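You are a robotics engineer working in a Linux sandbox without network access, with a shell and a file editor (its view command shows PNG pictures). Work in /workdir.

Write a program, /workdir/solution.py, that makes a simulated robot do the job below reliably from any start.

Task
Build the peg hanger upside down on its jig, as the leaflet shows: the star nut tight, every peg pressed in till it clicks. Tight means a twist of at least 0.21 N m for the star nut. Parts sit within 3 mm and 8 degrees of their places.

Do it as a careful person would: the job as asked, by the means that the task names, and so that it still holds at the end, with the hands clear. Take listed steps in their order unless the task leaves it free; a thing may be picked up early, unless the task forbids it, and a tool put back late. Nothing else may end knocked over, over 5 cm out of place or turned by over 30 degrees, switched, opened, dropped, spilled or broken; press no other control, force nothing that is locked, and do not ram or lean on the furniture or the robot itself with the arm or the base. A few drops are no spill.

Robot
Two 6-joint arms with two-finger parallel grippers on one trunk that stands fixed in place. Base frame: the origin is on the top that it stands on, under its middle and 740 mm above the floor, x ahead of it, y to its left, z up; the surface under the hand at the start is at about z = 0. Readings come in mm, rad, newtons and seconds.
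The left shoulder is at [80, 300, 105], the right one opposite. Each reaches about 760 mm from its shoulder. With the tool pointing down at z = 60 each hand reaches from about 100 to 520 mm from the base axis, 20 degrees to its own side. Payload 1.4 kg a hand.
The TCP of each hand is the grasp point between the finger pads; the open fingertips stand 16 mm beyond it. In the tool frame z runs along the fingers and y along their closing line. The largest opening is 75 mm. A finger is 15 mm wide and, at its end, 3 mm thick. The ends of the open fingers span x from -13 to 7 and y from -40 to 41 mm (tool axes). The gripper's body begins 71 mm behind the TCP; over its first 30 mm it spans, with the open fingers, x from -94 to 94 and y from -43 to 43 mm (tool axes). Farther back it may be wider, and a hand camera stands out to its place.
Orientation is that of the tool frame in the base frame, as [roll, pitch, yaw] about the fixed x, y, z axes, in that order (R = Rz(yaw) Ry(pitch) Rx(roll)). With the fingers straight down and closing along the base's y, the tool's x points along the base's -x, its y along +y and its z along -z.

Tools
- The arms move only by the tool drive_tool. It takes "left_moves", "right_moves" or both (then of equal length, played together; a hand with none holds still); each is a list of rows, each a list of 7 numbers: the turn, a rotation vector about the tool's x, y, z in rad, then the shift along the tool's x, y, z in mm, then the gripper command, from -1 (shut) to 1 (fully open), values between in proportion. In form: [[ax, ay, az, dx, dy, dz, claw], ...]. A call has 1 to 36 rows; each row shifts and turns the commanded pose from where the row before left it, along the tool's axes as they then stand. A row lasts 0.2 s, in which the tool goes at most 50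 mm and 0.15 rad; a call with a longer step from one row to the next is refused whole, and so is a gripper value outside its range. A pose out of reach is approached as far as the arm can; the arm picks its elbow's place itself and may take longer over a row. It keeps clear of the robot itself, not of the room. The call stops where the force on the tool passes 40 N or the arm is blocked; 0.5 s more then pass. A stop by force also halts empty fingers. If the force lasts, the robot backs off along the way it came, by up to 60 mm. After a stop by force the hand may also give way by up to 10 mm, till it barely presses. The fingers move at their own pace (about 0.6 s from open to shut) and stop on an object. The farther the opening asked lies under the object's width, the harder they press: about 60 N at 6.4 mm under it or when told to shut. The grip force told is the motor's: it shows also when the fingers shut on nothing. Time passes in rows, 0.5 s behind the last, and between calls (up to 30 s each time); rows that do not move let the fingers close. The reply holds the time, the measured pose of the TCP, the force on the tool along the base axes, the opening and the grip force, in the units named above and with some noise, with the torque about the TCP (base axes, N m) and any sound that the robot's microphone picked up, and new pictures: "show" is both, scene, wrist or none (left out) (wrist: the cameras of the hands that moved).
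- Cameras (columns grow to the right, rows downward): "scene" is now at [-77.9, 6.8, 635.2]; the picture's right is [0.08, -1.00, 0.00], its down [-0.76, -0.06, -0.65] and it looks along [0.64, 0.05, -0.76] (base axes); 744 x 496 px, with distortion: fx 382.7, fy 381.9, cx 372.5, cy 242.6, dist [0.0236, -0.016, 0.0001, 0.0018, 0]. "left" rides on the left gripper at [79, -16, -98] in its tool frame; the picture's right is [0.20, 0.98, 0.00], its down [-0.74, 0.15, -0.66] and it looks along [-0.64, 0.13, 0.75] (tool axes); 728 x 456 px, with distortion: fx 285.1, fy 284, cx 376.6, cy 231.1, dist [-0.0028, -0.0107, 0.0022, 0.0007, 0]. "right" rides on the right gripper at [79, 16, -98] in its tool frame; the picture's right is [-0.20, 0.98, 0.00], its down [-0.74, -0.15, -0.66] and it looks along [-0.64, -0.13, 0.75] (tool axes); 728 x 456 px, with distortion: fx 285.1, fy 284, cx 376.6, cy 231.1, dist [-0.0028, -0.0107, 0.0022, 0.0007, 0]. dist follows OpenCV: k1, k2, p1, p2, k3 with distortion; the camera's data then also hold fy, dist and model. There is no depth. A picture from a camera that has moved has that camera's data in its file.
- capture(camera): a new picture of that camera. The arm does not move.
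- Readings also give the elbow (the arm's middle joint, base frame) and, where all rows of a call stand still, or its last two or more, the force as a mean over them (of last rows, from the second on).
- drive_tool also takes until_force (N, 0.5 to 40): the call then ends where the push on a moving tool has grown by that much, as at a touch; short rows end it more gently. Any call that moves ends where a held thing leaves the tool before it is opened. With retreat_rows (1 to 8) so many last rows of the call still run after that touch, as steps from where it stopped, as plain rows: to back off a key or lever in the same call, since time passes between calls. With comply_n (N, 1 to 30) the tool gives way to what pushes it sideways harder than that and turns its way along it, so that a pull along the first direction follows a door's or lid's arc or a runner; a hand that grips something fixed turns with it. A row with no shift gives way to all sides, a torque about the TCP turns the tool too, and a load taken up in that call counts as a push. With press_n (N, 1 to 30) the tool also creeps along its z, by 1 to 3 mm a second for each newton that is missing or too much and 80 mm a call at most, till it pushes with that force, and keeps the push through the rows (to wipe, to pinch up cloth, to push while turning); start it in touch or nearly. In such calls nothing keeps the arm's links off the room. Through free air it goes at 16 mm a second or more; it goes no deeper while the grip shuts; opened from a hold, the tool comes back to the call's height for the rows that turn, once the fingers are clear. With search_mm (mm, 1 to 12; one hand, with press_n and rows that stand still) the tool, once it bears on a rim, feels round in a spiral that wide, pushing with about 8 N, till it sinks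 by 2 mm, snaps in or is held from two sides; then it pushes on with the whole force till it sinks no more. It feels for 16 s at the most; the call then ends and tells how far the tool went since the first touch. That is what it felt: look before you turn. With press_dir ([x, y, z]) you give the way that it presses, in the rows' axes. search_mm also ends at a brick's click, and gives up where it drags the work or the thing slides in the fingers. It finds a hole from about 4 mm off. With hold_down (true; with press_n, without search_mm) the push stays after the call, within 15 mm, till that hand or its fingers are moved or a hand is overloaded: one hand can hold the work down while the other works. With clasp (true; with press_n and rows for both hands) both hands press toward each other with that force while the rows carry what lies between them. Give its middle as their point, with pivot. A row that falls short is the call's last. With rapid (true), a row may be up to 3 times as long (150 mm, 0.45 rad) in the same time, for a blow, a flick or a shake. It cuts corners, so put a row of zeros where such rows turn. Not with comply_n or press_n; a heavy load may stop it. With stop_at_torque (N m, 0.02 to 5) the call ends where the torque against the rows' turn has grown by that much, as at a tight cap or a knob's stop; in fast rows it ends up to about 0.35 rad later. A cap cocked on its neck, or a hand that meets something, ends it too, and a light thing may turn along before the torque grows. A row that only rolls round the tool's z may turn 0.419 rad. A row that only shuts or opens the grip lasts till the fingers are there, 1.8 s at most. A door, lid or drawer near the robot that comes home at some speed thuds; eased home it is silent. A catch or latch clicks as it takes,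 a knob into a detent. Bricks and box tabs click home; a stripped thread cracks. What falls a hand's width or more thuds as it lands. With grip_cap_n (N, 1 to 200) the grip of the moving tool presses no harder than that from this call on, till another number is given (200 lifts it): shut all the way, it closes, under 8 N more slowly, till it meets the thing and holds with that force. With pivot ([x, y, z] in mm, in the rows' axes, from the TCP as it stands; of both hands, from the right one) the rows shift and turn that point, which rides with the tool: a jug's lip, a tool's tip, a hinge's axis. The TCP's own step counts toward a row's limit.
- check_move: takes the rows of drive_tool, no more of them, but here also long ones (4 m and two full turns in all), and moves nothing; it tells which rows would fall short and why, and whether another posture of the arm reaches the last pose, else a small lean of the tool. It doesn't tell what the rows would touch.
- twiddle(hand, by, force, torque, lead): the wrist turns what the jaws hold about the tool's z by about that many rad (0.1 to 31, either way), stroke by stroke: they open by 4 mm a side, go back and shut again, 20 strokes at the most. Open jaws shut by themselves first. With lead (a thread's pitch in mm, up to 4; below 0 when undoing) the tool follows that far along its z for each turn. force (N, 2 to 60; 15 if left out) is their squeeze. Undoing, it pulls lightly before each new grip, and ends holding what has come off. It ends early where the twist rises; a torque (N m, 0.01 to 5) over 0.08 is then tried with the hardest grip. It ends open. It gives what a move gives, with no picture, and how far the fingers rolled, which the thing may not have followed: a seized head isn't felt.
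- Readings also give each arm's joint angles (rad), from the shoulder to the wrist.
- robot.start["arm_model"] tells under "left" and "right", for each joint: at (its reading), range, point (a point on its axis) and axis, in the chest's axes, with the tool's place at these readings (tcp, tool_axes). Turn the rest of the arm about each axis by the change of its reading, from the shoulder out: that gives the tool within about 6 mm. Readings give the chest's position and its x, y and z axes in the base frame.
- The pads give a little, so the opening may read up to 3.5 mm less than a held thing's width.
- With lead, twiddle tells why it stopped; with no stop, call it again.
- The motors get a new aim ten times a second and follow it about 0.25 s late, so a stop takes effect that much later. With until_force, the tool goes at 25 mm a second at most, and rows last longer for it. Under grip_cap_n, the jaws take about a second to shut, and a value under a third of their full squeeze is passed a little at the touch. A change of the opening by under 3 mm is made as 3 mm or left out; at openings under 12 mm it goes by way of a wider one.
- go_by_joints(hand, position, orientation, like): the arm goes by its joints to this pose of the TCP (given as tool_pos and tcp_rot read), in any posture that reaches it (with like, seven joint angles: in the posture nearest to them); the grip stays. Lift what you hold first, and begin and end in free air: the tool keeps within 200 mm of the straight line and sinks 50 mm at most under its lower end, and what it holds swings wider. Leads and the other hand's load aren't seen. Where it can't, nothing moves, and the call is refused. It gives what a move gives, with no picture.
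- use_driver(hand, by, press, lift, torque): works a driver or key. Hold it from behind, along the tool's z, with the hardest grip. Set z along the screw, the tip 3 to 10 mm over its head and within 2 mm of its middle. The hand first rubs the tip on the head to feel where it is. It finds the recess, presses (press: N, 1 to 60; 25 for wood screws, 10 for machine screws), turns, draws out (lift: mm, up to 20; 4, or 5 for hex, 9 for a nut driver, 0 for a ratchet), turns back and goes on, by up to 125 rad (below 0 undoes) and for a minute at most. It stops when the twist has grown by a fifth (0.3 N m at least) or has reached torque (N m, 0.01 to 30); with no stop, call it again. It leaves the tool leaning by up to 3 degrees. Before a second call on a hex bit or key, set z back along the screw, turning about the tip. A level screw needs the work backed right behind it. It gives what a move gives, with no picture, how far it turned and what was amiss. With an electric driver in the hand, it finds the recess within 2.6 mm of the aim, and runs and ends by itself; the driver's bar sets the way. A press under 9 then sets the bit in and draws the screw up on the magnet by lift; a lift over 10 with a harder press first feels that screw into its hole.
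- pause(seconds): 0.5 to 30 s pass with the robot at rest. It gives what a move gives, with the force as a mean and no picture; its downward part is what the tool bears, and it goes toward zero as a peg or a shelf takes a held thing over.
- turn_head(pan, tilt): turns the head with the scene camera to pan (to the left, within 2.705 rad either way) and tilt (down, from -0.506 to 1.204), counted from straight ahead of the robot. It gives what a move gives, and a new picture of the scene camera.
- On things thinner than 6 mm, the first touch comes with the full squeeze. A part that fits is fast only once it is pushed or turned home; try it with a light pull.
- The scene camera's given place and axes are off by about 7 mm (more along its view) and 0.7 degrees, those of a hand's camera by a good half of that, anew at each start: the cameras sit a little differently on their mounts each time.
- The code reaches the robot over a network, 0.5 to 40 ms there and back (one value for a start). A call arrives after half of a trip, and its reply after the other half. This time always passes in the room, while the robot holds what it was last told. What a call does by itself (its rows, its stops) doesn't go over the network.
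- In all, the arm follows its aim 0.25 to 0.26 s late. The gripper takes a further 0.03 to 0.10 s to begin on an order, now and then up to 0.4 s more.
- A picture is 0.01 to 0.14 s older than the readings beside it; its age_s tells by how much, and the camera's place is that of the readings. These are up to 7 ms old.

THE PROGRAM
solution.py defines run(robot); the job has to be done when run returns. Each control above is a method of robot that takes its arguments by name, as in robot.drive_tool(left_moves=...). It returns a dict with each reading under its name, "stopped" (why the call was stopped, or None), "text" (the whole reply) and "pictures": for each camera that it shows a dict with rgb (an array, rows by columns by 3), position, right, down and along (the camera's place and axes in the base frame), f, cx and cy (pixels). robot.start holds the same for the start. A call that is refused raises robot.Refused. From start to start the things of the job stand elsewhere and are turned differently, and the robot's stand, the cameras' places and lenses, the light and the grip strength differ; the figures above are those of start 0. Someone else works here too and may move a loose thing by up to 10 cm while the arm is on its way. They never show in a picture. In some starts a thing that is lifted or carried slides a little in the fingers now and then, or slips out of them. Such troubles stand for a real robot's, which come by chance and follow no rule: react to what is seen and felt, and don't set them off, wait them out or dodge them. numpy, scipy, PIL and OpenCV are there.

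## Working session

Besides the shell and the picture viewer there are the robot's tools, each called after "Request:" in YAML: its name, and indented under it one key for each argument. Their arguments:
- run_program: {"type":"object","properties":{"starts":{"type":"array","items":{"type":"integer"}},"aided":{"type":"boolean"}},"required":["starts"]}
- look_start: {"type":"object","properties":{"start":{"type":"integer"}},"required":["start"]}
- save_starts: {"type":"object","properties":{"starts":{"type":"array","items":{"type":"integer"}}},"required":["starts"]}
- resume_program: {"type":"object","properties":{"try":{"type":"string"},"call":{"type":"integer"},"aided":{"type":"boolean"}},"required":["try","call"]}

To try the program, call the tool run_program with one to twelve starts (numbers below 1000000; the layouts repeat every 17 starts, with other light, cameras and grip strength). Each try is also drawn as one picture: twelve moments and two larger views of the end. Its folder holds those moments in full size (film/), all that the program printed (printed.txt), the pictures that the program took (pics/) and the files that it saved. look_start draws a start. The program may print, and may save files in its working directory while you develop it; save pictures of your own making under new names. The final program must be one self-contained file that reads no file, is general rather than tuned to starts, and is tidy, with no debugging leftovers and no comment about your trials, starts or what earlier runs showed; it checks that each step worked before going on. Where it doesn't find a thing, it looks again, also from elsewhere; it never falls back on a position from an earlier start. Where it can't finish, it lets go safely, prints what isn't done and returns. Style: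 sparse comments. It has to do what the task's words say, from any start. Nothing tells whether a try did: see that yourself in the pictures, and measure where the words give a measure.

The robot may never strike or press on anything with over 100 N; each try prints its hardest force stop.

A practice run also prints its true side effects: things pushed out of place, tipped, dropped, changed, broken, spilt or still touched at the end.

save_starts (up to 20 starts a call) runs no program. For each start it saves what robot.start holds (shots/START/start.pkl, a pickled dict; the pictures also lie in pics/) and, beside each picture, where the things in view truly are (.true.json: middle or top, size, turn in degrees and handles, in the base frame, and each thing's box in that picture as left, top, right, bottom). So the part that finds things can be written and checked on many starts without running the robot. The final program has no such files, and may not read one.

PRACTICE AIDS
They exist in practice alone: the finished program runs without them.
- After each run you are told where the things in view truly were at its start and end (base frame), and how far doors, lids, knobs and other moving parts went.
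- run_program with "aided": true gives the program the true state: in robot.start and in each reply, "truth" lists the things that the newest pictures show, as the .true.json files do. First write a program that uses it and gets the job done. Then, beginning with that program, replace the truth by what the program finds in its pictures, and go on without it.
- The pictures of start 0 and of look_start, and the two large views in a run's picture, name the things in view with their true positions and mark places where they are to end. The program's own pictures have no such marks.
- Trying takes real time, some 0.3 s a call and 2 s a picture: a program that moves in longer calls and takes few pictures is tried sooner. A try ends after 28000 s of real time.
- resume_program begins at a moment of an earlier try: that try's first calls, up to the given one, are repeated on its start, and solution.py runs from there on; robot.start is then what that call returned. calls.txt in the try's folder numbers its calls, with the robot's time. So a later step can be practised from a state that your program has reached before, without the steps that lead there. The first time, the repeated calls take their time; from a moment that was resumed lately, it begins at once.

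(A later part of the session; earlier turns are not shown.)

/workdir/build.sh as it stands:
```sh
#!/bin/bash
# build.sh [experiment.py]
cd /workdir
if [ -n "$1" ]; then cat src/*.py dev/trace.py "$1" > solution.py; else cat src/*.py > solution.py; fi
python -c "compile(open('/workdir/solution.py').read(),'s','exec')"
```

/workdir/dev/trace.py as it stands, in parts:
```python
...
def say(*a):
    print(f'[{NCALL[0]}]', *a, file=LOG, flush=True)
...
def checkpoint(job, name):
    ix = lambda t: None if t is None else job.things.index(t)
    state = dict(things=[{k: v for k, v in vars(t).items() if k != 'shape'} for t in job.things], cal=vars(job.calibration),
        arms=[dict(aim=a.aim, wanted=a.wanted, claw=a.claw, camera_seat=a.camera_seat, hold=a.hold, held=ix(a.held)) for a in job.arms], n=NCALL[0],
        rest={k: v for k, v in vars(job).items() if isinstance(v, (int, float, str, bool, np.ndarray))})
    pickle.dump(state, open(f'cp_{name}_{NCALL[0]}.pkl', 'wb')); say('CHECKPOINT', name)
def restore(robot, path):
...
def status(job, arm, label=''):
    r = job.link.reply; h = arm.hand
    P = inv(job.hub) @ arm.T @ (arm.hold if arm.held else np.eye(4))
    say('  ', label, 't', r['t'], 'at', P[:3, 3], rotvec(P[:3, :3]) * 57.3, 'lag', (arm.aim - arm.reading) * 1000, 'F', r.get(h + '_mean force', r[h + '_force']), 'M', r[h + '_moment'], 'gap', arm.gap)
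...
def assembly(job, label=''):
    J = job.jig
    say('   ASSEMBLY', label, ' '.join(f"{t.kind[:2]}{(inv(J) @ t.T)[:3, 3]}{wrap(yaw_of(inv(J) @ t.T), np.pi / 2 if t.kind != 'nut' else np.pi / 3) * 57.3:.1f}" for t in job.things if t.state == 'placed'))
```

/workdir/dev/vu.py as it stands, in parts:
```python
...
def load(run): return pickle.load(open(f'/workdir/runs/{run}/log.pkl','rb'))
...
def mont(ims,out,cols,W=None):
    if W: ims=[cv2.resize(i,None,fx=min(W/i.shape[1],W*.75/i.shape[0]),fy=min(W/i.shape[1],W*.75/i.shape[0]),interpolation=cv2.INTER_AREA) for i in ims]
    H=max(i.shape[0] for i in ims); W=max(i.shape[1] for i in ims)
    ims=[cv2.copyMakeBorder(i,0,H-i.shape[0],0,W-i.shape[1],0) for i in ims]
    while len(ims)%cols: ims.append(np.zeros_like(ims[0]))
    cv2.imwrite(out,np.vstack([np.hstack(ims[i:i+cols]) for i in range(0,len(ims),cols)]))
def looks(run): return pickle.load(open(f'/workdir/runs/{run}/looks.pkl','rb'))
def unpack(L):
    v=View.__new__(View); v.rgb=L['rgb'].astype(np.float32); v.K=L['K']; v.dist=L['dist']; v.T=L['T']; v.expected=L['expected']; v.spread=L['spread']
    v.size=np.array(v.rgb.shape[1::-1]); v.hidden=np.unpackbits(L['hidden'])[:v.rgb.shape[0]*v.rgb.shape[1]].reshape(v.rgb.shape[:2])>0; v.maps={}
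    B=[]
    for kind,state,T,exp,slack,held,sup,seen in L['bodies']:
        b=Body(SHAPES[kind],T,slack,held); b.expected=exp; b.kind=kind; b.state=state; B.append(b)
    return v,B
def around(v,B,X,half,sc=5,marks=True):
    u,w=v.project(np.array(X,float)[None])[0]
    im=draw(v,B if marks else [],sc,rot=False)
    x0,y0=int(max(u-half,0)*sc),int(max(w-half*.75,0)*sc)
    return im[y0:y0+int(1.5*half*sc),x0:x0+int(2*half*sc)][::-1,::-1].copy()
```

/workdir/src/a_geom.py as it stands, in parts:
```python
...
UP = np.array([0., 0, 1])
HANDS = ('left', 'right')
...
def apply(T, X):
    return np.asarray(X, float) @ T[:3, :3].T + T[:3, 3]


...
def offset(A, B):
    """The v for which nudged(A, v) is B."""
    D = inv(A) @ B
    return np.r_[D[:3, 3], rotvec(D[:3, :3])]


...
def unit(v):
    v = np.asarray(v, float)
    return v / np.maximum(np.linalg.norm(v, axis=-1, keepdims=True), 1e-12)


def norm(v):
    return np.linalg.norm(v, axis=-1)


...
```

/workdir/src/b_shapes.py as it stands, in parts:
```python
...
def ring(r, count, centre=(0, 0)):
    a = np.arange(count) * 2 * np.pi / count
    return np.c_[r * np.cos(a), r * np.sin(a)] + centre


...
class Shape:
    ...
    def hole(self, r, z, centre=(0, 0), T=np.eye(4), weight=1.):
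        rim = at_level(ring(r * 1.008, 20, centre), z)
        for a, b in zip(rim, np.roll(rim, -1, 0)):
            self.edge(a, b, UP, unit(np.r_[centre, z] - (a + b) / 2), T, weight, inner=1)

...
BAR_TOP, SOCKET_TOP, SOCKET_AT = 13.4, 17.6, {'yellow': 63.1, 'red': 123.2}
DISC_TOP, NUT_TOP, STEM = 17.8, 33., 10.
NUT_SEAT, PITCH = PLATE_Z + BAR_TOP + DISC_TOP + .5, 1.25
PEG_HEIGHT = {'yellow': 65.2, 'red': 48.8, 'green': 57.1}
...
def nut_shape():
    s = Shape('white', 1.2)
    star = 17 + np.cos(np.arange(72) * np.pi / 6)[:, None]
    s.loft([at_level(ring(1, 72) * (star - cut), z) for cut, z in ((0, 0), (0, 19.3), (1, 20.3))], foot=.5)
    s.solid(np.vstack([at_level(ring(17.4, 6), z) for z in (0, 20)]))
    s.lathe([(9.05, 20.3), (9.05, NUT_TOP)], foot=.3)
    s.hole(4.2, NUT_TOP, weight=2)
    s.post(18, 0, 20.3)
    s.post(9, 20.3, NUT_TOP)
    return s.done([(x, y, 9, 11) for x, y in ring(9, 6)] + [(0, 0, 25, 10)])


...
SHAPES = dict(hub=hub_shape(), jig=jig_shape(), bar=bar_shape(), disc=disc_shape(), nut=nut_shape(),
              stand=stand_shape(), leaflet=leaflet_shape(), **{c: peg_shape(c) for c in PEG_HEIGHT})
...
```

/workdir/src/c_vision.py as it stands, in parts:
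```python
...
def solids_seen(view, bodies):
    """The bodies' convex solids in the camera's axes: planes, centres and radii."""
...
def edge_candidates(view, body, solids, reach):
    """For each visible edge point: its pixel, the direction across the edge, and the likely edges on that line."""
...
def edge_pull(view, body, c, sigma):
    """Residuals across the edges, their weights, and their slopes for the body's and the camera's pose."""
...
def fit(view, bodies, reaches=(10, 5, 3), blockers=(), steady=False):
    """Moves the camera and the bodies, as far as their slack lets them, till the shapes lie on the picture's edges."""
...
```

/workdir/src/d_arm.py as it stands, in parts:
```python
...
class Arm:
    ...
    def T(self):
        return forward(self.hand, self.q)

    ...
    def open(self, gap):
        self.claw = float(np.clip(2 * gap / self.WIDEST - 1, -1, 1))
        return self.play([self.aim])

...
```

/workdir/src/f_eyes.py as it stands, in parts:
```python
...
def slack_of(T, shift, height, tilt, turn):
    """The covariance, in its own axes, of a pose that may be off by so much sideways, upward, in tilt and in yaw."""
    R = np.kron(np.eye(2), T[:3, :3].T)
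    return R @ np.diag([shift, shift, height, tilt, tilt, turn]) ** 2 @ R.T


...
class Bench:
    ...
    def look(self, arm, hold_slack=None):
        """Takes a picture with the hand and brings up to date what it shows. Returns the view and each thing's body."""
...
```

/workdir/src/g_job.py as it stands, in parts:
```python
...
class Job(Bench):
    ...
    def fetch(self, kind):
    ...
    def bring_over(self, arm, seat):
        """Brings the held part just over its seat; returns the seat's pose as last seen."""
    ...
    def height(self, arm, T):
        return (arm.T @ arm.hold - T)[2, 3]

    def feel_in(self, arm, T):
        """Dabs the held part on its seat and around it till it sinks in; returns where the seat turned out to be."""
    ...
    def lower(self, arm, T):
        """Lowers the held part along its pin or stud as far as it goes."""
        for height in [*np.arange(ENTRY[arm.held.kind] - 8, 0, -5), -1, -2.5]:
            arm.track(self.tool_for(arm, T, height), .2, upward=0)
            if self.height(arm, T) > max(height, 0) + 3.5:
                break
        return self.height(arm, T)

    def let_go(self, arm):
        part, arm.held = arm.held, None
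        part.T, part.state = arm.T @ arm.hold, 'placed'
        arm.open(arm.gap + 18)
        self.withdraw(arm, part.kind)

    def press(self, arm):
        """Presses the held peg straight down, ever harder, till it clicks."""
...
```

Request:
resume_program:
  try: "014_start0"
  call: 385

```text
start 0: the program ran to its end; ended at 711 s after 195 calls; force stops 0; side effects: none; picture: runs/017_start0/film.png
truly, at the start (base frame, mm): hanger arm middle [262.0, 235.0, 9.0], turned 8.0 degrees; hanger arm middle [332.0, 318.0, 9.0], turned 25.0 degrees; hanger arm middle [323.0, 397.0, 9.0], turned -178.0 degrees; hanger arm middle [254.0, 465.0, 9.0], turned -10.0 degrees; lock disc middle [459.0, 315.0, 9.0], turned -89.0 degrees; large yellow peg middle [167.0, -239.0, 43.0], turned -92.0 degrees; small red peg middle [169.0, -187.0, 34.0], turned -92.0 degrees; large yellow peg middle [221.0, -189.0, 43.0], turned -92.0 degrees; small red peg middle [165.0, -290.0, 34.0], turned -92.0 degrees; large yellow peg middle [273.0, -191.0, 43.0], turned -92.0 degrees; small red peg middle [219.0, -241.0, 34.0], turned -92.0 degrees; large yellow peg middle [269.0, -295.0, 43.0], turned -92.0 degrees; small red peg middle [271.0, -243.0, 34.0], turned -92.0 degrees; star nut middle [405.0, -138.0, 17.0], turned -66.0 degrees; green peg middle [217.0, -293.0, 39.0], turned -92.0 degrees; peg stand middle [219.0, -241.0, 8.0], turned -92.0 degrees
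truly, at the end (base frame, mm): hanger arm middle [384.0, 113.0, 102.0], turned 44.0 degrees; hanger arm middle [383.0, -12.0, 102.0], turned -45.0 degrees; hanger arm middle [259.0, 115.0, 102.0], turned 133.0 degrees; hanger arm middle [258.0, -13.0, 102.0], turned -135.0 degrees; lock disc middle [321.0, 51.0, 116.0], turned -79.0 degrees; large yellow peg middle [167.0, -239.0, 43.0], turned -92.0 degrees; small red peg middle [169.0, -187.0, 34.0], turned -92.0 degrees; large yellow peg middle [221.0, -189.0, 43.0], turned -92.0 degrees; small red peg middle [165.0, -290.0, 34.0], turned -92.0 degrees; large yellow peg middle [273.0, -191.0, 43.0], turned -92.0 degrees; small red peg middle [219.0, -241.0, 34.0], turned -92.0 degrees; large yellow peg middle [269.0, -295.0, 43.0], turned -92.0 degrees; small red peg middle [271.0, -243.0, 34.0], turned -92.0 degrees; star nut middle [321.0, 50.0, 141.0], turned -129.0 degrees; green peg middle [217.0, -293.0, 39.0], turned -92.0 degrees; hanger hub middle [321.0, 50.0, 72.0], turned -45.0 degrees
```

```bash
cd /workdir && egrep -v "track miss|look#|settle" runs/017_start0/trace.txt | cut -c1-220
```

```text
[387] spanner left 15.00110492089126 17.527364481698307 -102.48147488543177
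[398]    shut 32.4 60.3
[399]       twist -82 0.1 32.2 [-0.3  2.1  1.5  3.4  5.2 -6.3]
[400]       twist -120 0.13 32.2 [ 0.6  1.9  2.5 -0.8  9.8 -3.4]
[403]    ASSEMBLY 0 hu[ 0.1 -0.1 -0.0]-3.7 ba[ 2.5 27.1 94.1]-1.4 ba[ -2.1 -26.5  93.7]0.1 ba[26.7 -2.2 93.7]-3.0 di[  0.8  -0.7 107.7]-40.0 nu[ -0.9  -1.2 126.7]1.7 ba[-26.9   2.0  93.8]-0.0
[407]    shut 31.9 59.6
[408]       twist -61 0.11 31.8 [-3.2 -5.2 11.0 -7.1 -4.5 -0.0]
[409]       twist -120 0.04 31.8 [-1.5  0.1  3.3 -0.5 -1.0 -2.5]
[412]    ASSEMBLY 1 hu[ 0.4 -0.2 -0.1]-3.8 ba[ 2.8 26.6 94.1]-1.3 ba[ -1.9 -26.7  93.7]0.2 ba[26.9 -2.4 93.7]-2.9 di[  1.1  -0.9 107.6]-40.0 nu[ -0.7  -1.5 126.1]4.3 ba[-26.7   1.9  93.8]0.0
[416]    shut 31.9 60.1
[417]       twist -18 0.08 31.9 [-2.2 -1.4  5.0 -4.0 -4.1 -3.0]
[418]       twist -38 0.13 31.9 [-0.9 -4.1  8.1 -5.9 -4.6 -2.0]
[419]       twist -58 0.11 31.9 [ 0.9 -4.5  7.9 -5.3 -7.7 -6.8]
[420]       twist -78 0.12 31.9 [ 0.4  3.8 -2.4  3.6 -4.1 -3.1]
[421]       twist -98 0.15 31.9 [-1.2  5.2 -5.2  5.3 -0.6 -5.4]
[422]       twist -118 0.08 31.9 [-1.9  8.1 -9.1  7.8  2.6 -2.4]
[423]       twist -120 0.09 31.9 [-1.6  1.8  0.9  1.1  0.9 -5.2]
[426]    ASSEMBLY 2 hu[ 0.3 -0.1 -0.0]-3.8 ba[ 2.8 26.6 94.1]-1.5 ba[ -2.0 -26.7  93.7]0.1 ba[26.8 -2.4 93.8]-2.9 di[  0.9  -0.7 107.7]-40.0 nu[ -0.9  -1.5 125.7]2.1 ba[-26.7   2.0  93.8]-0.1
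[428]    ASSEMBLY  hu[-0.1 -0.1 -0.0]-3.9 ba[ 2.4 26.7 94.2]-1.6 ba[ -2.3 -26.7  93.8]-0.1 ba[26.6 -2.3 93.8]-3.2 di[  0.7  -0.7 107.7]-40.0 nu[ -1.1  -1.2 125.4]2.2 ba[-26.8   2.2  93.9]-0.1
[428] STRAIGHTEN 2.2794787596835833
[447]    ASSEMBLY  hu[ 0.5 -0.3 -0.1]-4.8 ba[ 2.2 26.8 94.0]-5.6 ba[ -2.3 -26.7  93.8]-0.1 ba[26.3 -2.4 93.8]-2.9 di[  0.7  -0.8 107.7]-40.0 nu[  0.2  -2.2 126.3]2.6 ba[-27.0   2.1  93.9]0.1
[447] STRAIGHTEN 4.744468119732672
[465]    ASSEMBLY  hu[ 0.5 -0.3 -0.1]-4.8 ba[ 2.2 26.8 94.0]-5.6 ba[ -1.6 -26.6  93.8]-3.8 ba[26.3 -2.4 93.8]-2.9 di[  0.7  -0.8 107.7]-40.0 nu[  0.2  -2.2 126.3]2.6 ba[-27.0   2.1  93.9]0.1
[465] STRAIGHTEN 1.897970146468555
[485]    ASSEMBLY  hu[ 0.5 -0.3 -0.1]-4.8 ba[ 2.2 26.8 94.0]-5.6 ba[ -1.6 -26.6  93.8]-3.8 ba[26.5 -1.5 93.8]-5.0 di[  0.6  -0.4 107.7]-40.0 nu[  0.2  -2.2 126.3]2.6 ba[-27.0   2.1  93.9]0.1
[485] STRAIGHTEN 4.921483089273194
[498]    ASSEMBLY  hu[-0.3 -0.5 -0.0]-3.3 ba[ 1.9 26.8 94.0]-5.6 ba[ -1.8 -26.3  93.8]-3.9 ba[26.5 -1.5 93.8]-5.0 di[  0.7  -0.6 107.8]-40.0 nu[  0.5   0.2 126.7]-1.9 ba[-26.5   1.9  93.9]-3.9
[498] CHECKPOINT straight
[515]    shut 32.2 59.4
[516]       twist -21 0.07 32.2 [-3.0 -2.9  8.8 -7.8 -3.5 -2.1]
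[517]       twist -41 0.1 32.2 [-2.3 -4.9 11.3 -9.5 -4.5 -5.5]
[518]       twist -61 0.11 32.2 [-1.5  0.0  4.7 -4.1 -2.6 -2.6]
[519]       twist -81 0.12 32.2 [-1.6  3.0  0.3  0.2 -2.3 -2.3]
[520]       twist -101 0.14 32.2 [-4.8  6.0 -3.5  3.6  1.7 -3.5]
[521]       twist -120 0.09 32.2 [-2.5  6.6 -5.2  4.2  0.1 -3.8]
[524]    ASSEMBLY 0 hu[ 0.2 -0.0 -0.0]-3.7 ba[ 2.1 27.1 94.0]-5.9 ba[ -2.0 -26.5  93.8]-3.8 ba[26.5 -1.6 93.8]-4.9 di[  0.8  -0.5 107.7]-40.0 nu[ -0.7  -1.0 125.5]3.5 ba[-26.4   2.2  93.9]-3.9
[528]    shut 31.9 58.8
[529]       twist -19 0.09 31.9 [-1.5 -3.7 10.5 -5.5 -5.1  0.4]
[530]       twist -39 0.14 31.9 [-3.5  0.8  4.7  0.2  1.3  5.9]
[531]       twist -59 0.1 31.9 [-1.6  5.4 -1.0  4.9  0.4  0.3]
[532]       twist -79 0.11 31.9 [-1.5  5.1 -1.0  5.2 -1.3 -5.7]
[533]       twist -99 0.12 31.9 [-1.5  4.2  0.0  3.4  2.6 -0.8]
[534]       twist -119 0.14 31.9 [-4.2  4.9 -1.7  2.4  7.8  4.7]
[535]       twist -120 0.13 31.9 [-5.3  5.7 -2.5  3.7  8.7  2.6]
[538]    ASSEMBLY 1 hu[ 0.2  0.0 -0.0]-3.8 ba[ 2.1 26.9 94.0]-5.9 ba[ -1.8 -26.5  93.7]-3.8 ba[26.6 -1.6 93.8]-4.9 di[  1.0  -0.4 107.6]-40.0 nu[ -0.9  -1.2 124.9]4.1 ba[-26.3   2.3  93.9]-3.9
[542]    shut 31.6 60.3
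[543]       twist -18 0.13 31.6 [-3.2 -1.5  3.4 -0.3 -0.7 -0.1]
[544]       twist -38 0.13 31.6 [-2.1  3.0 -2.0  4.7 -0.1 -1.6]
[545]       twist -58 0.06 31.6 [-2.8  1.4 -1.0  4.6  1.5 -0.7]
[546]       twist -78 0.13 31.6 [-2.0  2.5 -3.1  5.6  1.4 -1.1]
[547]       twist -98 0.08 31.6 [-2.7  5.5 -7.3  8.8  4.5  0.4]
[548]       twist -118 0.08 31.6 [-2.8  3.7 -4.7  6.7  4.1 -5.6]
[549]       twist -120 0.09 31.6 [-2.7  1.3 -1.1  2.7  4.4 -1.4]
[552]    ASSEMBLY 2 hu[ 0.2 -0.0 -0.0]-4.0 ba[ 2.2 26.8 94.1]-5.9 ba[ -1.8 -26.5  93.8]-4.1 ba[26.5 -1.8 93.9]-4.8 di[  1.0  -0.6 107.7]-40.0 nu[ -0.9  -1.4 124.5]1.8 ba[-26.3   2.2  93.9]-3.9
[560]    shut 32.2 59.6
[561]       twist -21 0.16 32.2 [-1.9  6.3 -3.1  1.7 -1.4 -6.8]
[562]       twist -41 0.29 32.2 [ -2.1   4.6  -0.9  -1.4  -3.8 -27.4]
[563]       twist -47 0.42 32.2 [ -3.3   3.0   0.7  -2.5  -2.5 -31.8]
[564]       twist -53 0.45 32.2 [ -2.8   3.4   0.2  -2.2  -7.2 -45.6]
[565]       twist -59 0.52 32.2 [ -2.9   4.8  -1.3  -0.1  -8.6 -52.9]
[566]       twist -65 0.6 32.2 [ -3.4   5.4  -2.5   2.4  -9.6 -59.9]
[568] tight True
[570]    ASSEMBLY square hu[ 0.0  0.0 -0.0]-3.9 ba[ 2.2 26.7 94.0]-6.2 ba[ -2.1 -26.7  93.8]-4.7 ba[26.4 -2.0 93.9]-5.4 di[  0.9  -0.5 107.7]-39.9 nu[  0.5  -1.9 124.4]0.7 ba[-26.4   2.4  93.9]-4.3
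[573]    ASSEMBLY square hu[ 0.5 -0.2 -0.0]0.3 ba[ 0.7 26.8 94.0]-2.1 ba[  0.1 -27.1  93.8]-0.2 ba[27.0 -0.3 94.0]-1.3 di[  1.4  -0.7 107.7]-35.5 nu[  1.0  -2.2 124.4]4.8 ba[-25.9   0.1  93.9]-0.0
[576]    ASSEMBLY square hu[ 0.7 -0.3 -0.0]0.8 ba[ 0.6 26.8 93.9]-1.6 ba[  0.4 -27.1  93.8]0.3 ba[27.1  0.0 93.9]-0.7 di[  1.5  -0.8 107.7]-34.9 nu[  1.3  -2.3 124.3]6.1 ba[-25.8  -0.2  93.9]0.6
[580]    ASSEMBLY  hu[ 0.9 -0.3 -0.0]-0.2 ba[ 0.7 26.8 93.9]-1.7 ba[  0.7 -27.0  93.8]0.2 ba[27.1 -0.1 93.9]-0.8 di[  1.6  -0.8 107.6]-34.9 nu[  1.1  -1.9 124.1]5.6 ba[-25.7  -0.1  93.9]0.4
[580] CHECKPOINT tight
[580] real 719
```

```bash
cd /workdir && cat > /tmp/v1.py <<'E'
exec(open('/workdir/dev/vu.py').read())
L=looks('017_start0'); print(len(L),[(i,l['n'],l['hand']) for i,l in enumerate(L)])
ims=[]
for i in (2,4,6,12):
    v,B=unpack(L[i]); nut=[b for b in B if b.kind=='nut'][0]
    X=apply(nut.T,[0,0,10]); d=norm(X-v.T[:3,3]); h=45*285/d
    ims+= [around(v,B,X,h,8,False),around(v,B,X,h,8)]
mont(ims,'/tmp/o.png',4,480)
C=pickle.load(open('runs/017_start0/calls.pkl','rb'))
for t,k,r in C:
    for h in HANDS:
        if h+'_moves' in k and -.7<k[h+'_moves'][0][6]<-.4: print(h,(k[h+'_moves'][0][6]+1)*37.5,r[h+'_finger_gap'],r[h+'_grasp_force'])
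E
python /tmp/v1.py
```

```text
21 [(0, 390, 'left'), (1, 403, 'left'), (2, 412, 'left'), (3, 426, 'left'), (4, 428, 'left'), (5, 431, 'left'), (6, 447, 'left'), (7, 450, 'left'), (8, 465, 'left'), (9, 468, 'left'), (10, 485, 'left'), (11, 489, 'right'), (12, 498, 'right'), (13, 502, 'left'), (14, 524, 'left'), (15, 538, 'left'), (16, 552, 'left'), (17, 570, 'left'), (18, 573, 'left'), (19, 576, 'left'), (20, 580, 'left')]
left 16.799999999999997 16.9 0.1
left 16.799999999999997 16.9 0.0
left 16.799999999999997 16.9 0.1
left 16.799999999999997 16.9 0.1
left 16.799999999999997 16.9 0.0
left 16.799999999999997 16.9 0.1
right 16.799999999999997 16.9 0.0
right 16.799999999999997 16.9 0.0
```

View /tmp/o.png

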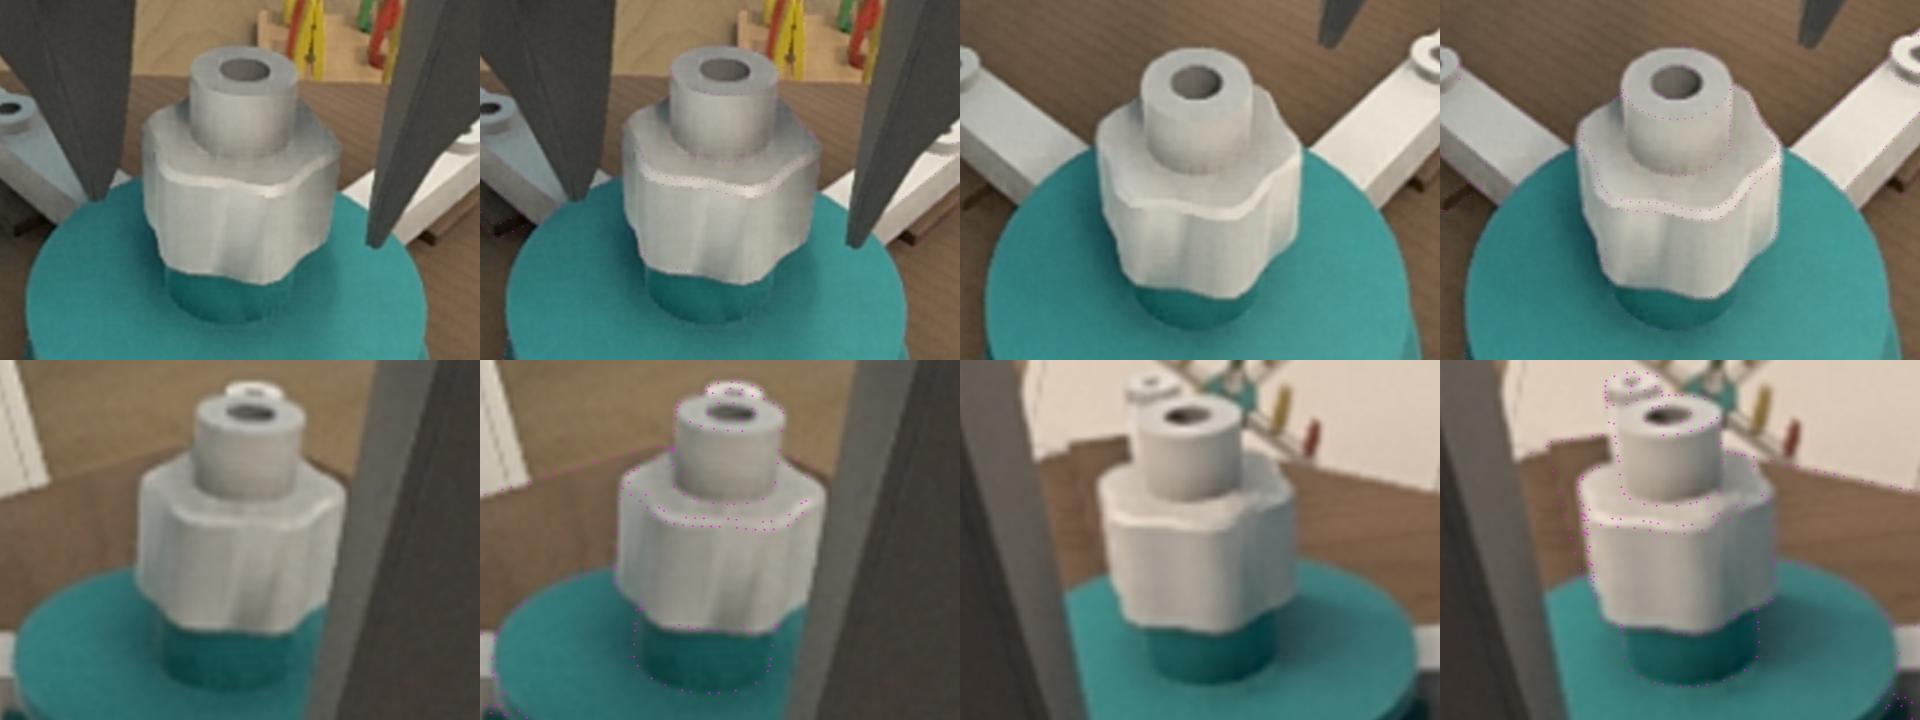

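```bash
cd /workdir && python - <<'E'
import json,glob
seen={}
for f in glob.glob('shots/*/pics/*.true.json'):
    for t in json.load(open(f))['things']: seen.setdefault(t['name'],set()).add((tuple(t.get('size',())),t['centre'][2]))
for k,v in seen.items(): print(k,list(v)[:6])
E
cat > /tmp/v2.py <<'E'
exec(open('/workdir/dev/vu.py').read())
LL=looks('017_start0')+looks('014_start0')[2::2]
def scaled(kind,sr,sz):
    s=copy.copy(SHAPES[kind]); s.points=s.points*[sr,sr,sz]; k=np.array([sr,sr,sz])
    pl,c,r=s.solids; pl=pl.copy(); pl[...,:3]/=k; s.solids=(pl,c*k,r); return s
for kind,opts in (('nut',[(1,1),(.99,1),(.99,.99),(.98,1),(.98,.985)]),('disc',[(1,1),(.993,1),(.993,.98)])):
  for sr,sz in opts:
    sh=scaled(kind,sr,sz); rows=[]
    for L in LL:
        v,B=unpack(L); n=[b for b in B if b.kind==kind]
        if not n or n[0].held: continue
        n=n[0]; n.shape=sh; n.expected=n.T; n.slack=slack_of(n.T,3,3,.002,.15)
        fit(v,[n],(5,3,3),[b for b in B if b is not n],steady=True)
        if n.seen<60: continue
        c=edge_candidates(v,n,solids_seen(v,B),3); r,w,_,_=edge_pull(v,n,c,.8)
        d=unit((n.T-v.T)[:3,3]*[1,1,0]); o=(n.T-L['hub'])[:3,3]
        rows.append([o@d,o@np.cross(UP,d),o[2],np.sqrt(np.average(r*r,weights=w)),n.support,norm((n.T-v.T)[:3,3])])
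    rows=np.array(rows); print(kind,sr,sz,len(rows),rows.mean(0),rows.std(0),rows[17:21,2])
E
python /tmp/v2.py
```

```text
hanger arm [((146.0, 16.0, 18.0), 9.0)]
lock disc [((80.0, 80.0, 18.0), 9.0)]
large yellow peg [((15.0, 18.0, 75.0), 43.0)]
small red peg [((15.0, 18.0, 59.0), 34.0)]
star nut [((33.0, 33.0, 33.0), 17.0)]
green peg [((15.0, 18.0, 67.0), 39.0)]
peg stand [((156.0, 156.0, 15.0), 8.0)]
hanger hub [((88.0, 88.0, 133.0), 72.0)]
leaflet [((420.0, 193.0, 265.0), 133.0)]
nut 1 1 26 [  1.78   0.07 126.73   0.5    0.77 157.53] [ 0.39  0.24  2.24  0.05  0.02 39.7 ] [131.99 131.67 130.84 129.99]
nut 0.99 1 26 [  1.1    0.07 127.12   0.53   0.76 156.75] [ 0.42  0.25  2.22  0.06  0.02 39.62] [132.62 131.97 131.12 130.28]
nut 0.99 0.99 26 [  0.66   0.07 127.62   0.5    0.77 156.09] [ 0.42  0.24  2.22  0.05  0.02 39.52] [133.17 132.43 131.61 130.76]
nut 0.98 1 26 [  0.43   0.09 127.5    0.56   0.75 155.98] [ 0.47  0.26  2.21  0.07  0.03 39.51] [133.28 132.27 131.38 130.54]
nut 0.98 0.985 26 [ -0.24   0.07 128.27   0.51   0.77 154.97] [ 0.5   0.25  2.2   0.05  0.02 39.39] [134.09 132.97 132.13 131.29]
disc 1 1 26 [  0.52   0.31 107.7    0.31   0.76 168.99] [ 0.49  0.44  0.12  0.02  0.03 38.76] [107.7  107.65 107.73 107.83]
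disc 0.993 1 26 [ -0.24   0.31 108.4    0.3    0.76 167.95] [ 0.44  0.44  0.19  0.03  0.03 38.71] [108.66 108.31 108.36 108.42]
disc 0.993 0.98 26 [ -0.27   0.31 108.51   0.33   0.75 167.86] [ 0.44  0.44  0.2   0.03  0.03 38.74] [108.82 108.49 108.56 108.63]
```

```bash
cd /workdir && python - <<'E'
def sub(path, old, new, count=1):
    s=open(path).read(); assert s.count(old)>=1, (path, old); open(path,'w').write(s.replace(old,new,count))
sub('src/b_shapes.py','17.8, 33., 10.','17.8, 32.7, 10.')
sub('src/b_shapes.py','star = 17 + np.cos','star = 16.78 + np.cos')
sub('src/b_shapes.py','((0, 0), (0, 19.3), (1, 20.3))','((0, 0), (0, 19.1), (1, 20.1))')
sub('src/b_shapes.py','ring(17.4, 6), z) for z in (0, 20)','ring(17.2, 6), z) for z in (0, 19.8)')
sub('src/b_shapes.py','[(9.05, 20.3), (9.05, NUT_TOP)]','[(8.95, 20.1), (8.95, NUT_TOP)]')
sub('src/b_shapes.py','s.hole(4.2, NUT_TOP','s.hole(4.15, NUT_TOP')
sub('src/b_shapes.py','DISC_TOP + .5, 1.25','DISC_TOP + .9, 1.25')
E
cat > dev/e8.py <<'E'
def experiment(robot):
    job = restore(robot, '017_start0/cp_tight_580.pkl')
    for kind in ('yellow', 'yellow'):
        arm, grasp, seat = job.fetch(kind); part = arm.held
        checkpoint(job, 'held')
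        T = job.bring_over(arm, seat); status(job, arm, 'over')
        T = job.feel_in(arm, T); status(job, arm, 'in')
        say('lowered', job.lower(arm, T)); status(job, arm, 'low')
        job.look(arm)
        say('click', job.press(arm), job.height(arm, T)); status(job, arm, 'pressed')
        job.look(arm)
        job.let_go(arm); job.look(arm); assembly(job)
        say('placed', offset(T, part.T) * [1, 1, 1, 57, 57, 57])
    checkpoint(job, 'two')
E
./build.sh dev/e8.py
```

```text
(no output)
```

Request:
resume_program:
  try: "017_start0"
  call: 580

```text
start 0: the program ran to its end; ended at 843 s after 155 calls; force stops 0; side effects: hanger yellow3 is still touched; picture: runs/018_start0/film.png
truly, at the start (base frame, mm): hanger arm middle [262.0, 235.0, 9.0], turned 8.0 degrees; hanger arm middle [332.0, 318.0, 9.0], turned 25.0 degrees; hanger arm middle [323.0, 397.0, 9.0], turned -178.0 degrees; hanger arm middle [254.0, 465.0, 9.0], turned -10.0 degrees; lock disc middle [459.0, 315.0, 9.0], turned -89.0 degrees; large yellow peg middle [167.0, -239.0, 43.0], turned -92.0 degrees; small red peg middle [169.0, -187.0, 34.0], turned -92.0 degrees; large yellow peg middle [221.0, -189.0, 43.0], turned -92.0 degrees; small red peg middle [165.0, -290.0, 34.0], turned -92.0 degrees; large yellow peg middle [273.0, -191.0, 43.0], turned -92.0 degrees; small red peg middle [219.0, -241.0, 34.0], turned -92.0 degrees; large yellow peg middle [269.0, -295.0, 43.0], turned -92.0 degrees; small red peg middle [271.0, -243.0, 34.0], turned -92.0 degrees; star nut middle [405.0, -138.0, 17.0], turned -66.0 degrees; green peg middle [217.0, -293.0, 39.0], turned -92.0 degrees; peg stand middle [219.0, -241.0, 8.0], turned -92.0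 degrees
truly, at the end (base frame, mm): hanger arm middle [383.0, 112.0, 102.0], turned 44.0 degrees; hanger arm middle [383.0, -13.0, 102.0], turned -45.0 degrees; hanger arm middle [258.0, 114.0, 102.0], turned 133.0 degrees; hanger arm middle [258.0, -13.0, 102.0], turned -135.0 degrees; lock disc middle [321.0, 50.0, 116.0], turned -79.0 degrees; large yellow peg middle [167.0, -239.0, 43.0], turned -92.0 degrees; small red peg middle [169.0, -187.0, 34.0], turned -92.0 degrees; large yellow peg middle [221.0, -189.0, 43.0], turned -92.0 degrees; small red peg middle [165.0, -290.0, 34.0], turned -92.0 degrees; large yellow peg middle [273.0, -191.0, 43.0], turned -92.0 degrees; small red peg middle [219.0, -241.0, 34.0], turned -92.0 degrees; large yellow peg middle [259.0, 115.0, 149.0], turned -46.0 degrees; small red peg middle [271.0, -243.0, 34.0], turned -92.0 degrees; star nut middle [320.0, 50.0, 141.0], turned -129.0 degrees; green peg middle [217.0, -293.0, 39.0], turned -92.0 degrees; hanger hub middle [320.0, 50.0, 72.0], turned -45.0 degrees
Traceback (most recent call last):
  File "solution.py", line 1826, in run
    experiment(robot)
    ~~~~~~~~~~^^^^^^^
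  File "solution.py", line 1841, in experiment
    T = job.feel_in(arm, T); status(job, arm, 'in')
  File "solution.py", line 1574, in feel_in
    raise Trouble(f'the {arm.held.kind} does not go in')
<run_path>.Trouble: the yellow does not go in
```

```bash
cd /workdir && cut -c1-200 runs/018_start0/trace.txt | head -75
```

```text
[585] look#0 r cam [ 0.0  0.9 -1.4 -0.3  0.2  0.2] ji:0.47/17 st:0.81/40 ye:0.81/60 ye:0.68/106 re:0.64/68 ba:0.43/10
[588] look#1 r cam [ 0.2  0.7 -0.0 -0.4  0.0  0.3] ji:0.73/34 st:0.79/34 ye:0.74/102 ye:0.65/74 ye:0.58/86 re:0.77/91 re:0.70/86 re:0.79/84 gr:0.50/31 di:0.86/13 ba:0.88/38
[591] look#2 r cam [ 0.5 -0.3  0.7  0.1  0.0  0.2] ji:0.72/54 st:0.74/89 ye:0.74/50 ye:0.86/52 ye:0.73/104 ye:0.64/114 re:0.65/76 re:0.82/62 re:0.82/38 re:0.73/84 gr:0.72/84 ba:0.88/18 ba:0.55/13
[594] look#3 r cam [-0.3 -0.5  0.7 -0.0 -0.2  0.1] hu:0.43/22 ji:0.65/64 st:0.79/50 ye:0.81/92 ye:0.74/87 ye:0.81/108 re:0.80/30 re:0.71/70 re:0.77/54 re:0.78/82 gr:0.82/80 ba:0.76/96
[594] PICK right yellow [ 280.0 -293.3   15.2] lean 25 at [-0.0 -3.4 31.1] heading 90 real 297
[597] look#4 r cam [ 1.2 -0.3 -0.1 -0.1  0.6  0.2] ji:0.78/28 st:0.81/30 ye:0.86/98 ye:0.70/126 re:0.65/77 gr:0.81/34 ba:0.73/50
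[599] look#5 r cam [ 0.4 -0.2  0.3 -0.1  0.1  0.1] ji:0.78/22 st:0.83/30 ye:0.84/106 ye:0.73/134 re:0.61/111 gr:0.86/43 ba:0.67/41
[601]       track miss [-0.0 -0.5  1.5 -0.1  0.1  0.2] lead [ 0.2  0.6 -1.6] F [0.2 0.4 0.9]
[602]       track miss [-0.2 -0.4 -0.6  0.0 -0.2 -0.0] lead [ 0.2  0.9 -2.6] F [ 2.4 -0.3  0.6]
[603]       track miss [ 0.4 -0.1  0.7  0.0 -0.2 -0.0] lead [ 0.3  1.1 -2.2] F [-0.5 -1.8  2.6]
[603]    settle True miss [ 0.4 -0.1  0.7] lag [  6.6   4.2   9.1 -12.4  -3.3  -9.7]
[604]    shut 13.0 59.6
[607] look#6 r cam [ 0.4 -0.2  0.4 -0.1  0.1  0.1] ji:0.76/18 st:0.82/38 ye:0.72/157 ye:0.84/29 re:0.60/127 re:0.66/63 gr:0.80/59 ba:0.65/35 ye*:0.69/82
[607]       hold moved (tool axes) [ 0.2 -0.2 -0.0] [-0.2 -0.5  1.0] part at [-281.2 -208.2   59.3] [   1.0   -0.2 -135.3]
[607] CHECKPOINT held
[609] look#7 r cam [-0.4 -2.0  1.2  0.3 -0.0 -0.4] hu:0.71/94 ji:0.83/106 ba:0.86/261 ba:0.86/118 ba:0.83/121 di:0.78/118 nu:0.77/167 ba:0.86/28 ye*:0.60/74
[609]       hold moved (tool axes) [ 0.1 -0.0  0.0] [-0.3  0.4 -0.3] part at [  1.5  86.5 155.9] [ -0.7  -0.1 -91.6]
[611]       track miss [-0.7 -0.4 -0.9 -0.1 -0.1  0.0] lead [-0.1  0.1  1.4] F [4.4 9.7 5.0]
[612]       track miss [-0.1 -0.4 -0.4 -0.1 -0.0 -0.0] lead [0.3 0.3 1.9] F [1.0 3.2 2.0]
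[613]       track miss [ 0.6 -0.1  0.1 -0.1 -0.0 -0.0] lead [0.4 0.5 2.1] F [1.6 3.7 1.3]
[614] look#8 r cam [-0.7 -0.4  0.6  0.0 -0.0 -0.2] hu:0.74/103 ji:0.79/95 ba:0.85/280 ba:0.85/95 ba:0.82/92 di:0.77/130 nu:0.76/177 ba:0.88/63 ye*:0.60/73
[614]       hold moved (tool axes) [-0.1 -0.0 -0.0] [ 0.1 -0.3  0.1] part at [  3.1  88.2 126.1] [  0.2  -0.4 -92.4]
[615]       track miss [ 0.7 -0.6  0.7  0.1 -0.1 -0.1] lead [0.0 0.6 1.9] F [1.5 2.9 1.3]
[616]       track miss [ 0.1 -0.4 -0.3 -0.0 -0.0 -0.1] lead [-0.5  1.0  1.4] F [-1.5 -4.2 -2.5]
[616]    settle True miss [ 0.1 -0.4 -0.3] lag [ 1.6 -1.5 -3.4 -2.2  2.3  0.2]
[616]    over t 753.3 at [  2.1  89.3 124.1] [  0.1  -0.1 -92.3] lag [ 1.6 -1.5 -3.4 -2.2  2.3  0.2] F [-1.5, -4.2, -2.5] M [0.01, 0.0, 0.04] gap 13.0
[617]       track miss [ 0.3 -0.5  0.4 -0.0 -0.0 -0.1] lead [-0.5  1.2  1.6] F [-0.2  0.4 -0.5]
[618]       track miss [-0.3  0.0  1.0  0.3  0.2  0.3] lead [-0.7  1.6  1.3] F [-1.1 -2.6 -1.7]
[619]       track miss [-0.3  0.7  0.4  0.2 -0.1  0.2] lead [-0.4  1.6  0.5] F [-2.9 -8.1 -5.8]
[620]       track miss [-0.1 -0.2  1.2 -0.1 -0.2  0.1] lead [-0.1  1.0  0.2] F [-3.6 -8.5 -5.3]
[621]       track miss [-0.1 -0.2  1.3 -0.1 -0.2  0.0] lead [-0.0  1.1 -0.7] F [ 0.3 -0.9  0.4]
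[621]    settle False miss [ 0.0 -0.2  1.3] lag [-0.1  3.0  3.1 -6.2  1.3 -6.9]
[622]       track miss [ 1.3  0.2  1.9  0.2 -0.1 -0.4] lead [ 0.1  1.2 -0.6] F [-4.2 -7.5 -4.6]
[623]       track miss [-0.3  0.8  2.2 -0.0 -0.0 -0.1] lead [-0.2  1.2 -0.6] F [4.8 9.8 5.7]
[624]       track miss [ 0.0  0.2  3.8  0.2 -0.1 -0.2] lead [-0.2  1.2 -0.6] F [1.4 3.3 4.4]
[625]       track miss [-0.4 -0.6 -3.8 -0.2  0.1 -0.3] lead [-0.2  1.1 -2.8] F [1.2 3.1 0.4]
[626]       track miss [ 0.3  0.0 -0.8 -0.2  0.1 -0.2] lead [0.2 1.6 0.3] F [ -6.7 -11.5  -6.9]
[626]    settle True miss [ 0.2 -0.1 -0.8] lag [ 1.6  2.5 -7.3 -0.1  1.0  3.0]
[627]       track miss [ 0.2  0.9  0.9 -0.2 -0.0  0.0] lead [0.1 1.6 0.3] F [2.2 6.6 3.5]
[628]       track miss [-0.1  1.0  2.7 -0.0 -0.0  0.1] lead [0.0 1.4 0.3] F [0.1 3.6 3.0]
[629]       track miss [-0.1  0.7  5.2  0.3 -0.3  0.0] lead [0.0 1.4 0.3] F [2.0 3.0 4.0]
[630]       track miss [ 0.7 -0.5 -1.4  0.1 -0.1  0.0] lead [ 0.1  1.0 -2.8] F [-4.7 -9.1 -6.3]
[631]       track miss [ 0.1  0.8 -0.0 -0.0  0.1  0.2] lead [-0.4  1.4 -1.6] F [-1.2 -2.6 -2.5]
[632]       track miss [ 0.2  0.8 -0.0 -0.0  0.1  0.2] lead [-0.5  0.8 -1.6] F [-1.5 -2.4 -1.6]
[633]       track miss [0.2 0.8 0.1 0.1 0.0 0.2] lead [-0.7  0.1 -1.6] F [-0.4  0.5 -0.1]
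[634]       track miss [-0.9 -0.2 -3.0 -0.3  0.2 -0.1] lead [-0.8 -0.5 -1.7] F [-0.6 -2.5 -1.9]
[634]    settle False miss [-1.0 -0.4 -3.0] lag [ 0.3 -4.1  1.8 -1.0 -2.6 -3.2]
[635]       track miss [-0.8 -0.4 -0.4 -0.2  0.2 -0.1] lead [-0.4 -0.4 -1.7] F [2.0 4.3 3.9]
[636]       track miss [-0.7 -0.5  1.6  0.1  0.0 -0.1] lead [-0.2 -0.3 -1.7] F [3.8 7.0 4.7]
[637]       track miss [-0.5 -0.9  3.8  0.3 -0.0 -0.1] lead [-0.2 -0.3 -1.7] F [2.7 2.9 4.1]
[638]       track miss [ 0.3 -0.5 -4.1 -0.2  0.2 -0.2] lead [ 0.2  0.3 -4.0] F [-1.4 -4.3 -3.7]
[639]       track miss [-0.4 -0.6 -3.7 -0.3  0.1 -0.1] lead [-0.0  0.7 -0.7] F [ 0.5 -1.5 -1.3]
[640]       track miss [ 0.5  0.7  3.9  0.3 -0.1 -0.1] lead [0.3 1.2 2.2] F [-1.1 -3.9 -2.5]
[641]       track miss [ 0.1  0.8 -0.2 -0.0 -0.2  0.2] lead [-0.1  0.6 -0.9] F [-0.5 -1.9 -0.7]
[642]       track miss [ 0.9 -0.3 -1.1 -0.2 -0.0 -0.1] lead [-0.2  0.0 -0.8] F [3.9 9.9 5.1]
[642]    settle False miss [ 0.9 -0.4 -1.1] lag [ 2.5 -6.4  9.8 -7.4 -0.8 -1.4]
[643]       track miss [ 0.1 -0.4 -0.8 -0.3  0.0  0.0] lead [-0.6  0.2 -0.8] F [2.5 4.3 3.4]
[644]       track miss [-0.1 -0.5  1.6 -0.1 -0.1  0.1] lead [-0.6  0.2 -0.8] F [1.8 4.6 4.1]
[645]       track miss [-0.4 -0.3  3.7  0.1 -0.2 -0.0] lead [-0.6  0.2 -0.9] F [2.3 2.9 4.6]
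[646]       track miss [ 1.2 -0.0 -4.6 -0.1 -0.1 -0.1] lead [-0.3  0.5 -3.1] F [ -3.3 -10.7  -6.8]
[647]       track miss [-0.7  0.2  0.2 -0.1 -0.1  0.2] lead [-1.3  0.5  0.6] F [-0.7 -2.4 -1.3]
[648]       track miss [-0.3  0.0  0.2 -0.1 -0.0  0.1] lead [-0.8  0.3  0.4] F [-0.3 -1.0 -0.4]
[648]    settle True miss [-0.2 -0.0  0.2] lag [-0.6 -4.2  6.0 -4.9  4.1 -4.0]
[649]       track miss [-1.0  0.0 -0.5 -0.1  0.0  0.2] lead [-0.6  0.2  0.4] F [-3.8 -8.7 -5.1]
[650]       track miss [-0.5 -0.4  1.9  0.1  0.0  0.1] lead [-0.4  0.2  0.4] F [2.6 7.5 5.3]
[651]       track miss [-0.4 -0.2  3.9  0.1 -0.0  0.1] lead [-0.4  0.2  0.4] F [1.3 3.4 4.1]
[652]       track miss [-0.3  0.0 -4.2 -0.1  0.0 -0.1] lead [-0.2  0.4 -1.9] F [-2.1 -3.6 -3.5]
[653]       track miss [-0.1  0.4  3.2  0.4 -0.2 -0.1] lead [-0.0  0.4  1.4] F [-1.3 -2.1 -1.0]
[654]       track miss [-0.2  0.2  0.8  0.2  0.1 -0.1] lead [ 0.0  0.1 -1.1] F [ -4.3 -10.1  -5.3]
[655]       track miss [-1.2 -0.0  0.1 -0.3  0.2  0.1] lead [ 0.2 -0.1 -1.6] F [ -4.2 -10.1  -6.1]
[656]       track miss [ 0.4  0.0 -0.3 -0.1  0.2 -0.0] lead [ 1.1 -0.0 -1.8] F [-4.2 -8.1 -4.6]
[656]    settle False miss [ 0.3 -0.0 -0.3] lag [ -0.3  -5.4  15.6 -13.3  -3.1  -0.0]
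[657]       track miss [-0.3  1.1 -0.7  0.3 -0.2 -0.0] lead [ 0.9 -0.0 -1.8] F [ 5.3 10.6  6.6]
[658]       track miss [ 1.0  0.2  1.4  0.4 -0.2 -0.1] lead [ 1.0 -0.2 -1.8] F [ 3.4 10.6  6.1]
[659]       track miss [ 0.7  0.4  3.4  0.4 -0.2 -0.1] lead [ 1.0 -0.2 -1.8] F [0.8 1.0 1.7]
```

```bash
cd /workdir && cut -c1-200 runs/018_start0/trace.txt | grep -A0 -E "track miss" | awk '{print}' | tail -3; grep -B1 -E "track miss" runs/018_start0/trace.txt | python -c "
import sys,re
L=[l for l in sys.stdin]
for i,l in enumerate(L):
    if 'settle' in l and i+3<len(L): print([re.findall(r'-?\d+\.\d',x)[:3] for x in L[i+1:i+4]])
"; cat > /tmp/v1.py <<'E'
exec(open('/workdir/dev/vu.py').read())
L=looks('018_start0')
ims=[]
for i in (5,6,7,8):
    v,B=unpack(L[i]); b=[b for b in B if b.held] or [b for b in B if b.kind=='yellow' and b.seen>120]
    T=v.T@b[0].T if b[0].held else b[0].T
    X=apply(T,[0,0,5]); d=norm(X-v.T[:3,3]); h=45*285/d
    ims+= [around(v,B,X,h,7,False),around(v,B,X,h,7)]
mont(ims,'/tmp/o.png',4,490)
E
python /tmp/v1.py
```

```text
[733]       track miss [-0.6 -0.1  2.5 -0.1  0.0 -0.1] lead [-0.5  0.3 -2.2] F [1.2 3.0 4.8]
[734]       track miss [-0.9 -0.3  5.0  0.2 -0.1 -0.1] lead [-0.5  0.3 -2.1] F [0.5 1.9 4.2]
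[735]       track miss [ 1.5 -0.9 -3.0 -0.2  0.2 -0.1] lead [ 0.1  0.5 -4.9] F [-4.0 -9.6 -7.1]
[['1.3', '0.2', '1.9'], ['-0.3', '0.8', '2.2'], ['0.0', '0.2', '3.8']]
[['0.2', '0.9', '0.9'], ['-0.1', '1.0', '2.7'], ['-0.1', '0.7', '5.2']]
[['-0.8', '-0.4', '-0.4'], ['-0.7', '-0.5', '1.6'], ['-0.5', '-0.9', '3.8']]
[['0.1', '-0.4', '-0.8'], ['-0.1', '-0.5', '1.6'], ['-0.4', '-0.3', '3.7']]
[['-1.0', '0.0', '-0.5'], ['-0.5', '-0.4', '1.9'], ['-0.4', '-0.2', '3.9']]
[['-0.3', '1.1', '-0.7'], ['1.0', '0.2', '1.4'], ['0.7', '0.4', '3.4']]
[['-0.1', '0.1', '-0.0'], ['0.0', '0.0', '1.8'], ['-0.1', '-0.1', '4.0']]
[['0.5', '-0.0', '0.2'], ['0.3', '-0.2', '2.7'], ['-1.2', '0.4', '4.7']]
[['0.3', '0.3', '0.4'], ['-0.3', '0.3', '2.7'], ['-0.2', '0.1', '5.2']]
[['0.1', '0.6', '0.1'], ['-0.0', '0.7', '2.7'], ['0.3', '0.7', '5.2']]
[['0.2', '0.2', '0.0'], ['-0.2', '0.0', '2.7'], ['-0.5', '-0.2', '5.2']]
[['-0.1', '-0.4', '0.6'], ['-0.2', '-0.6', '3.0'], ['-0.4', '-0.6', '5.0']]
[['-0.4', '0.5', '1.7'], ['0.1', '0.0', '2.8'], ['0.2', '-0.2', '5.2']]
[['0.5', '-0.4', '1.2'], ['0.3', '-0.9', '3.0'], ['0.1', '-1.0', '5.5']]
[['-0.1', '0.3', '3.2'], ['-0.1', '0.2', '2.6'], ['-0.1', '-0.0', '5.2']]
[['-1.0', '0.4', '0.2'], ['-0.3', '-0.1', '2.7'], ['0.2', '-0.9', '5.3']]
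[['-0.6', '-0.3', '0.7'], ['-0.6', '-0.1', '2.5'], ['-0.9', '-0.3', '5.0']]Traceback (most recent call last):
  File "/tmp/v1.py", line 6, in <module>
    T=v.T@b[0].T if b[0].held else b[0].T
                    ~^^^
IndexError: list index out of range
```

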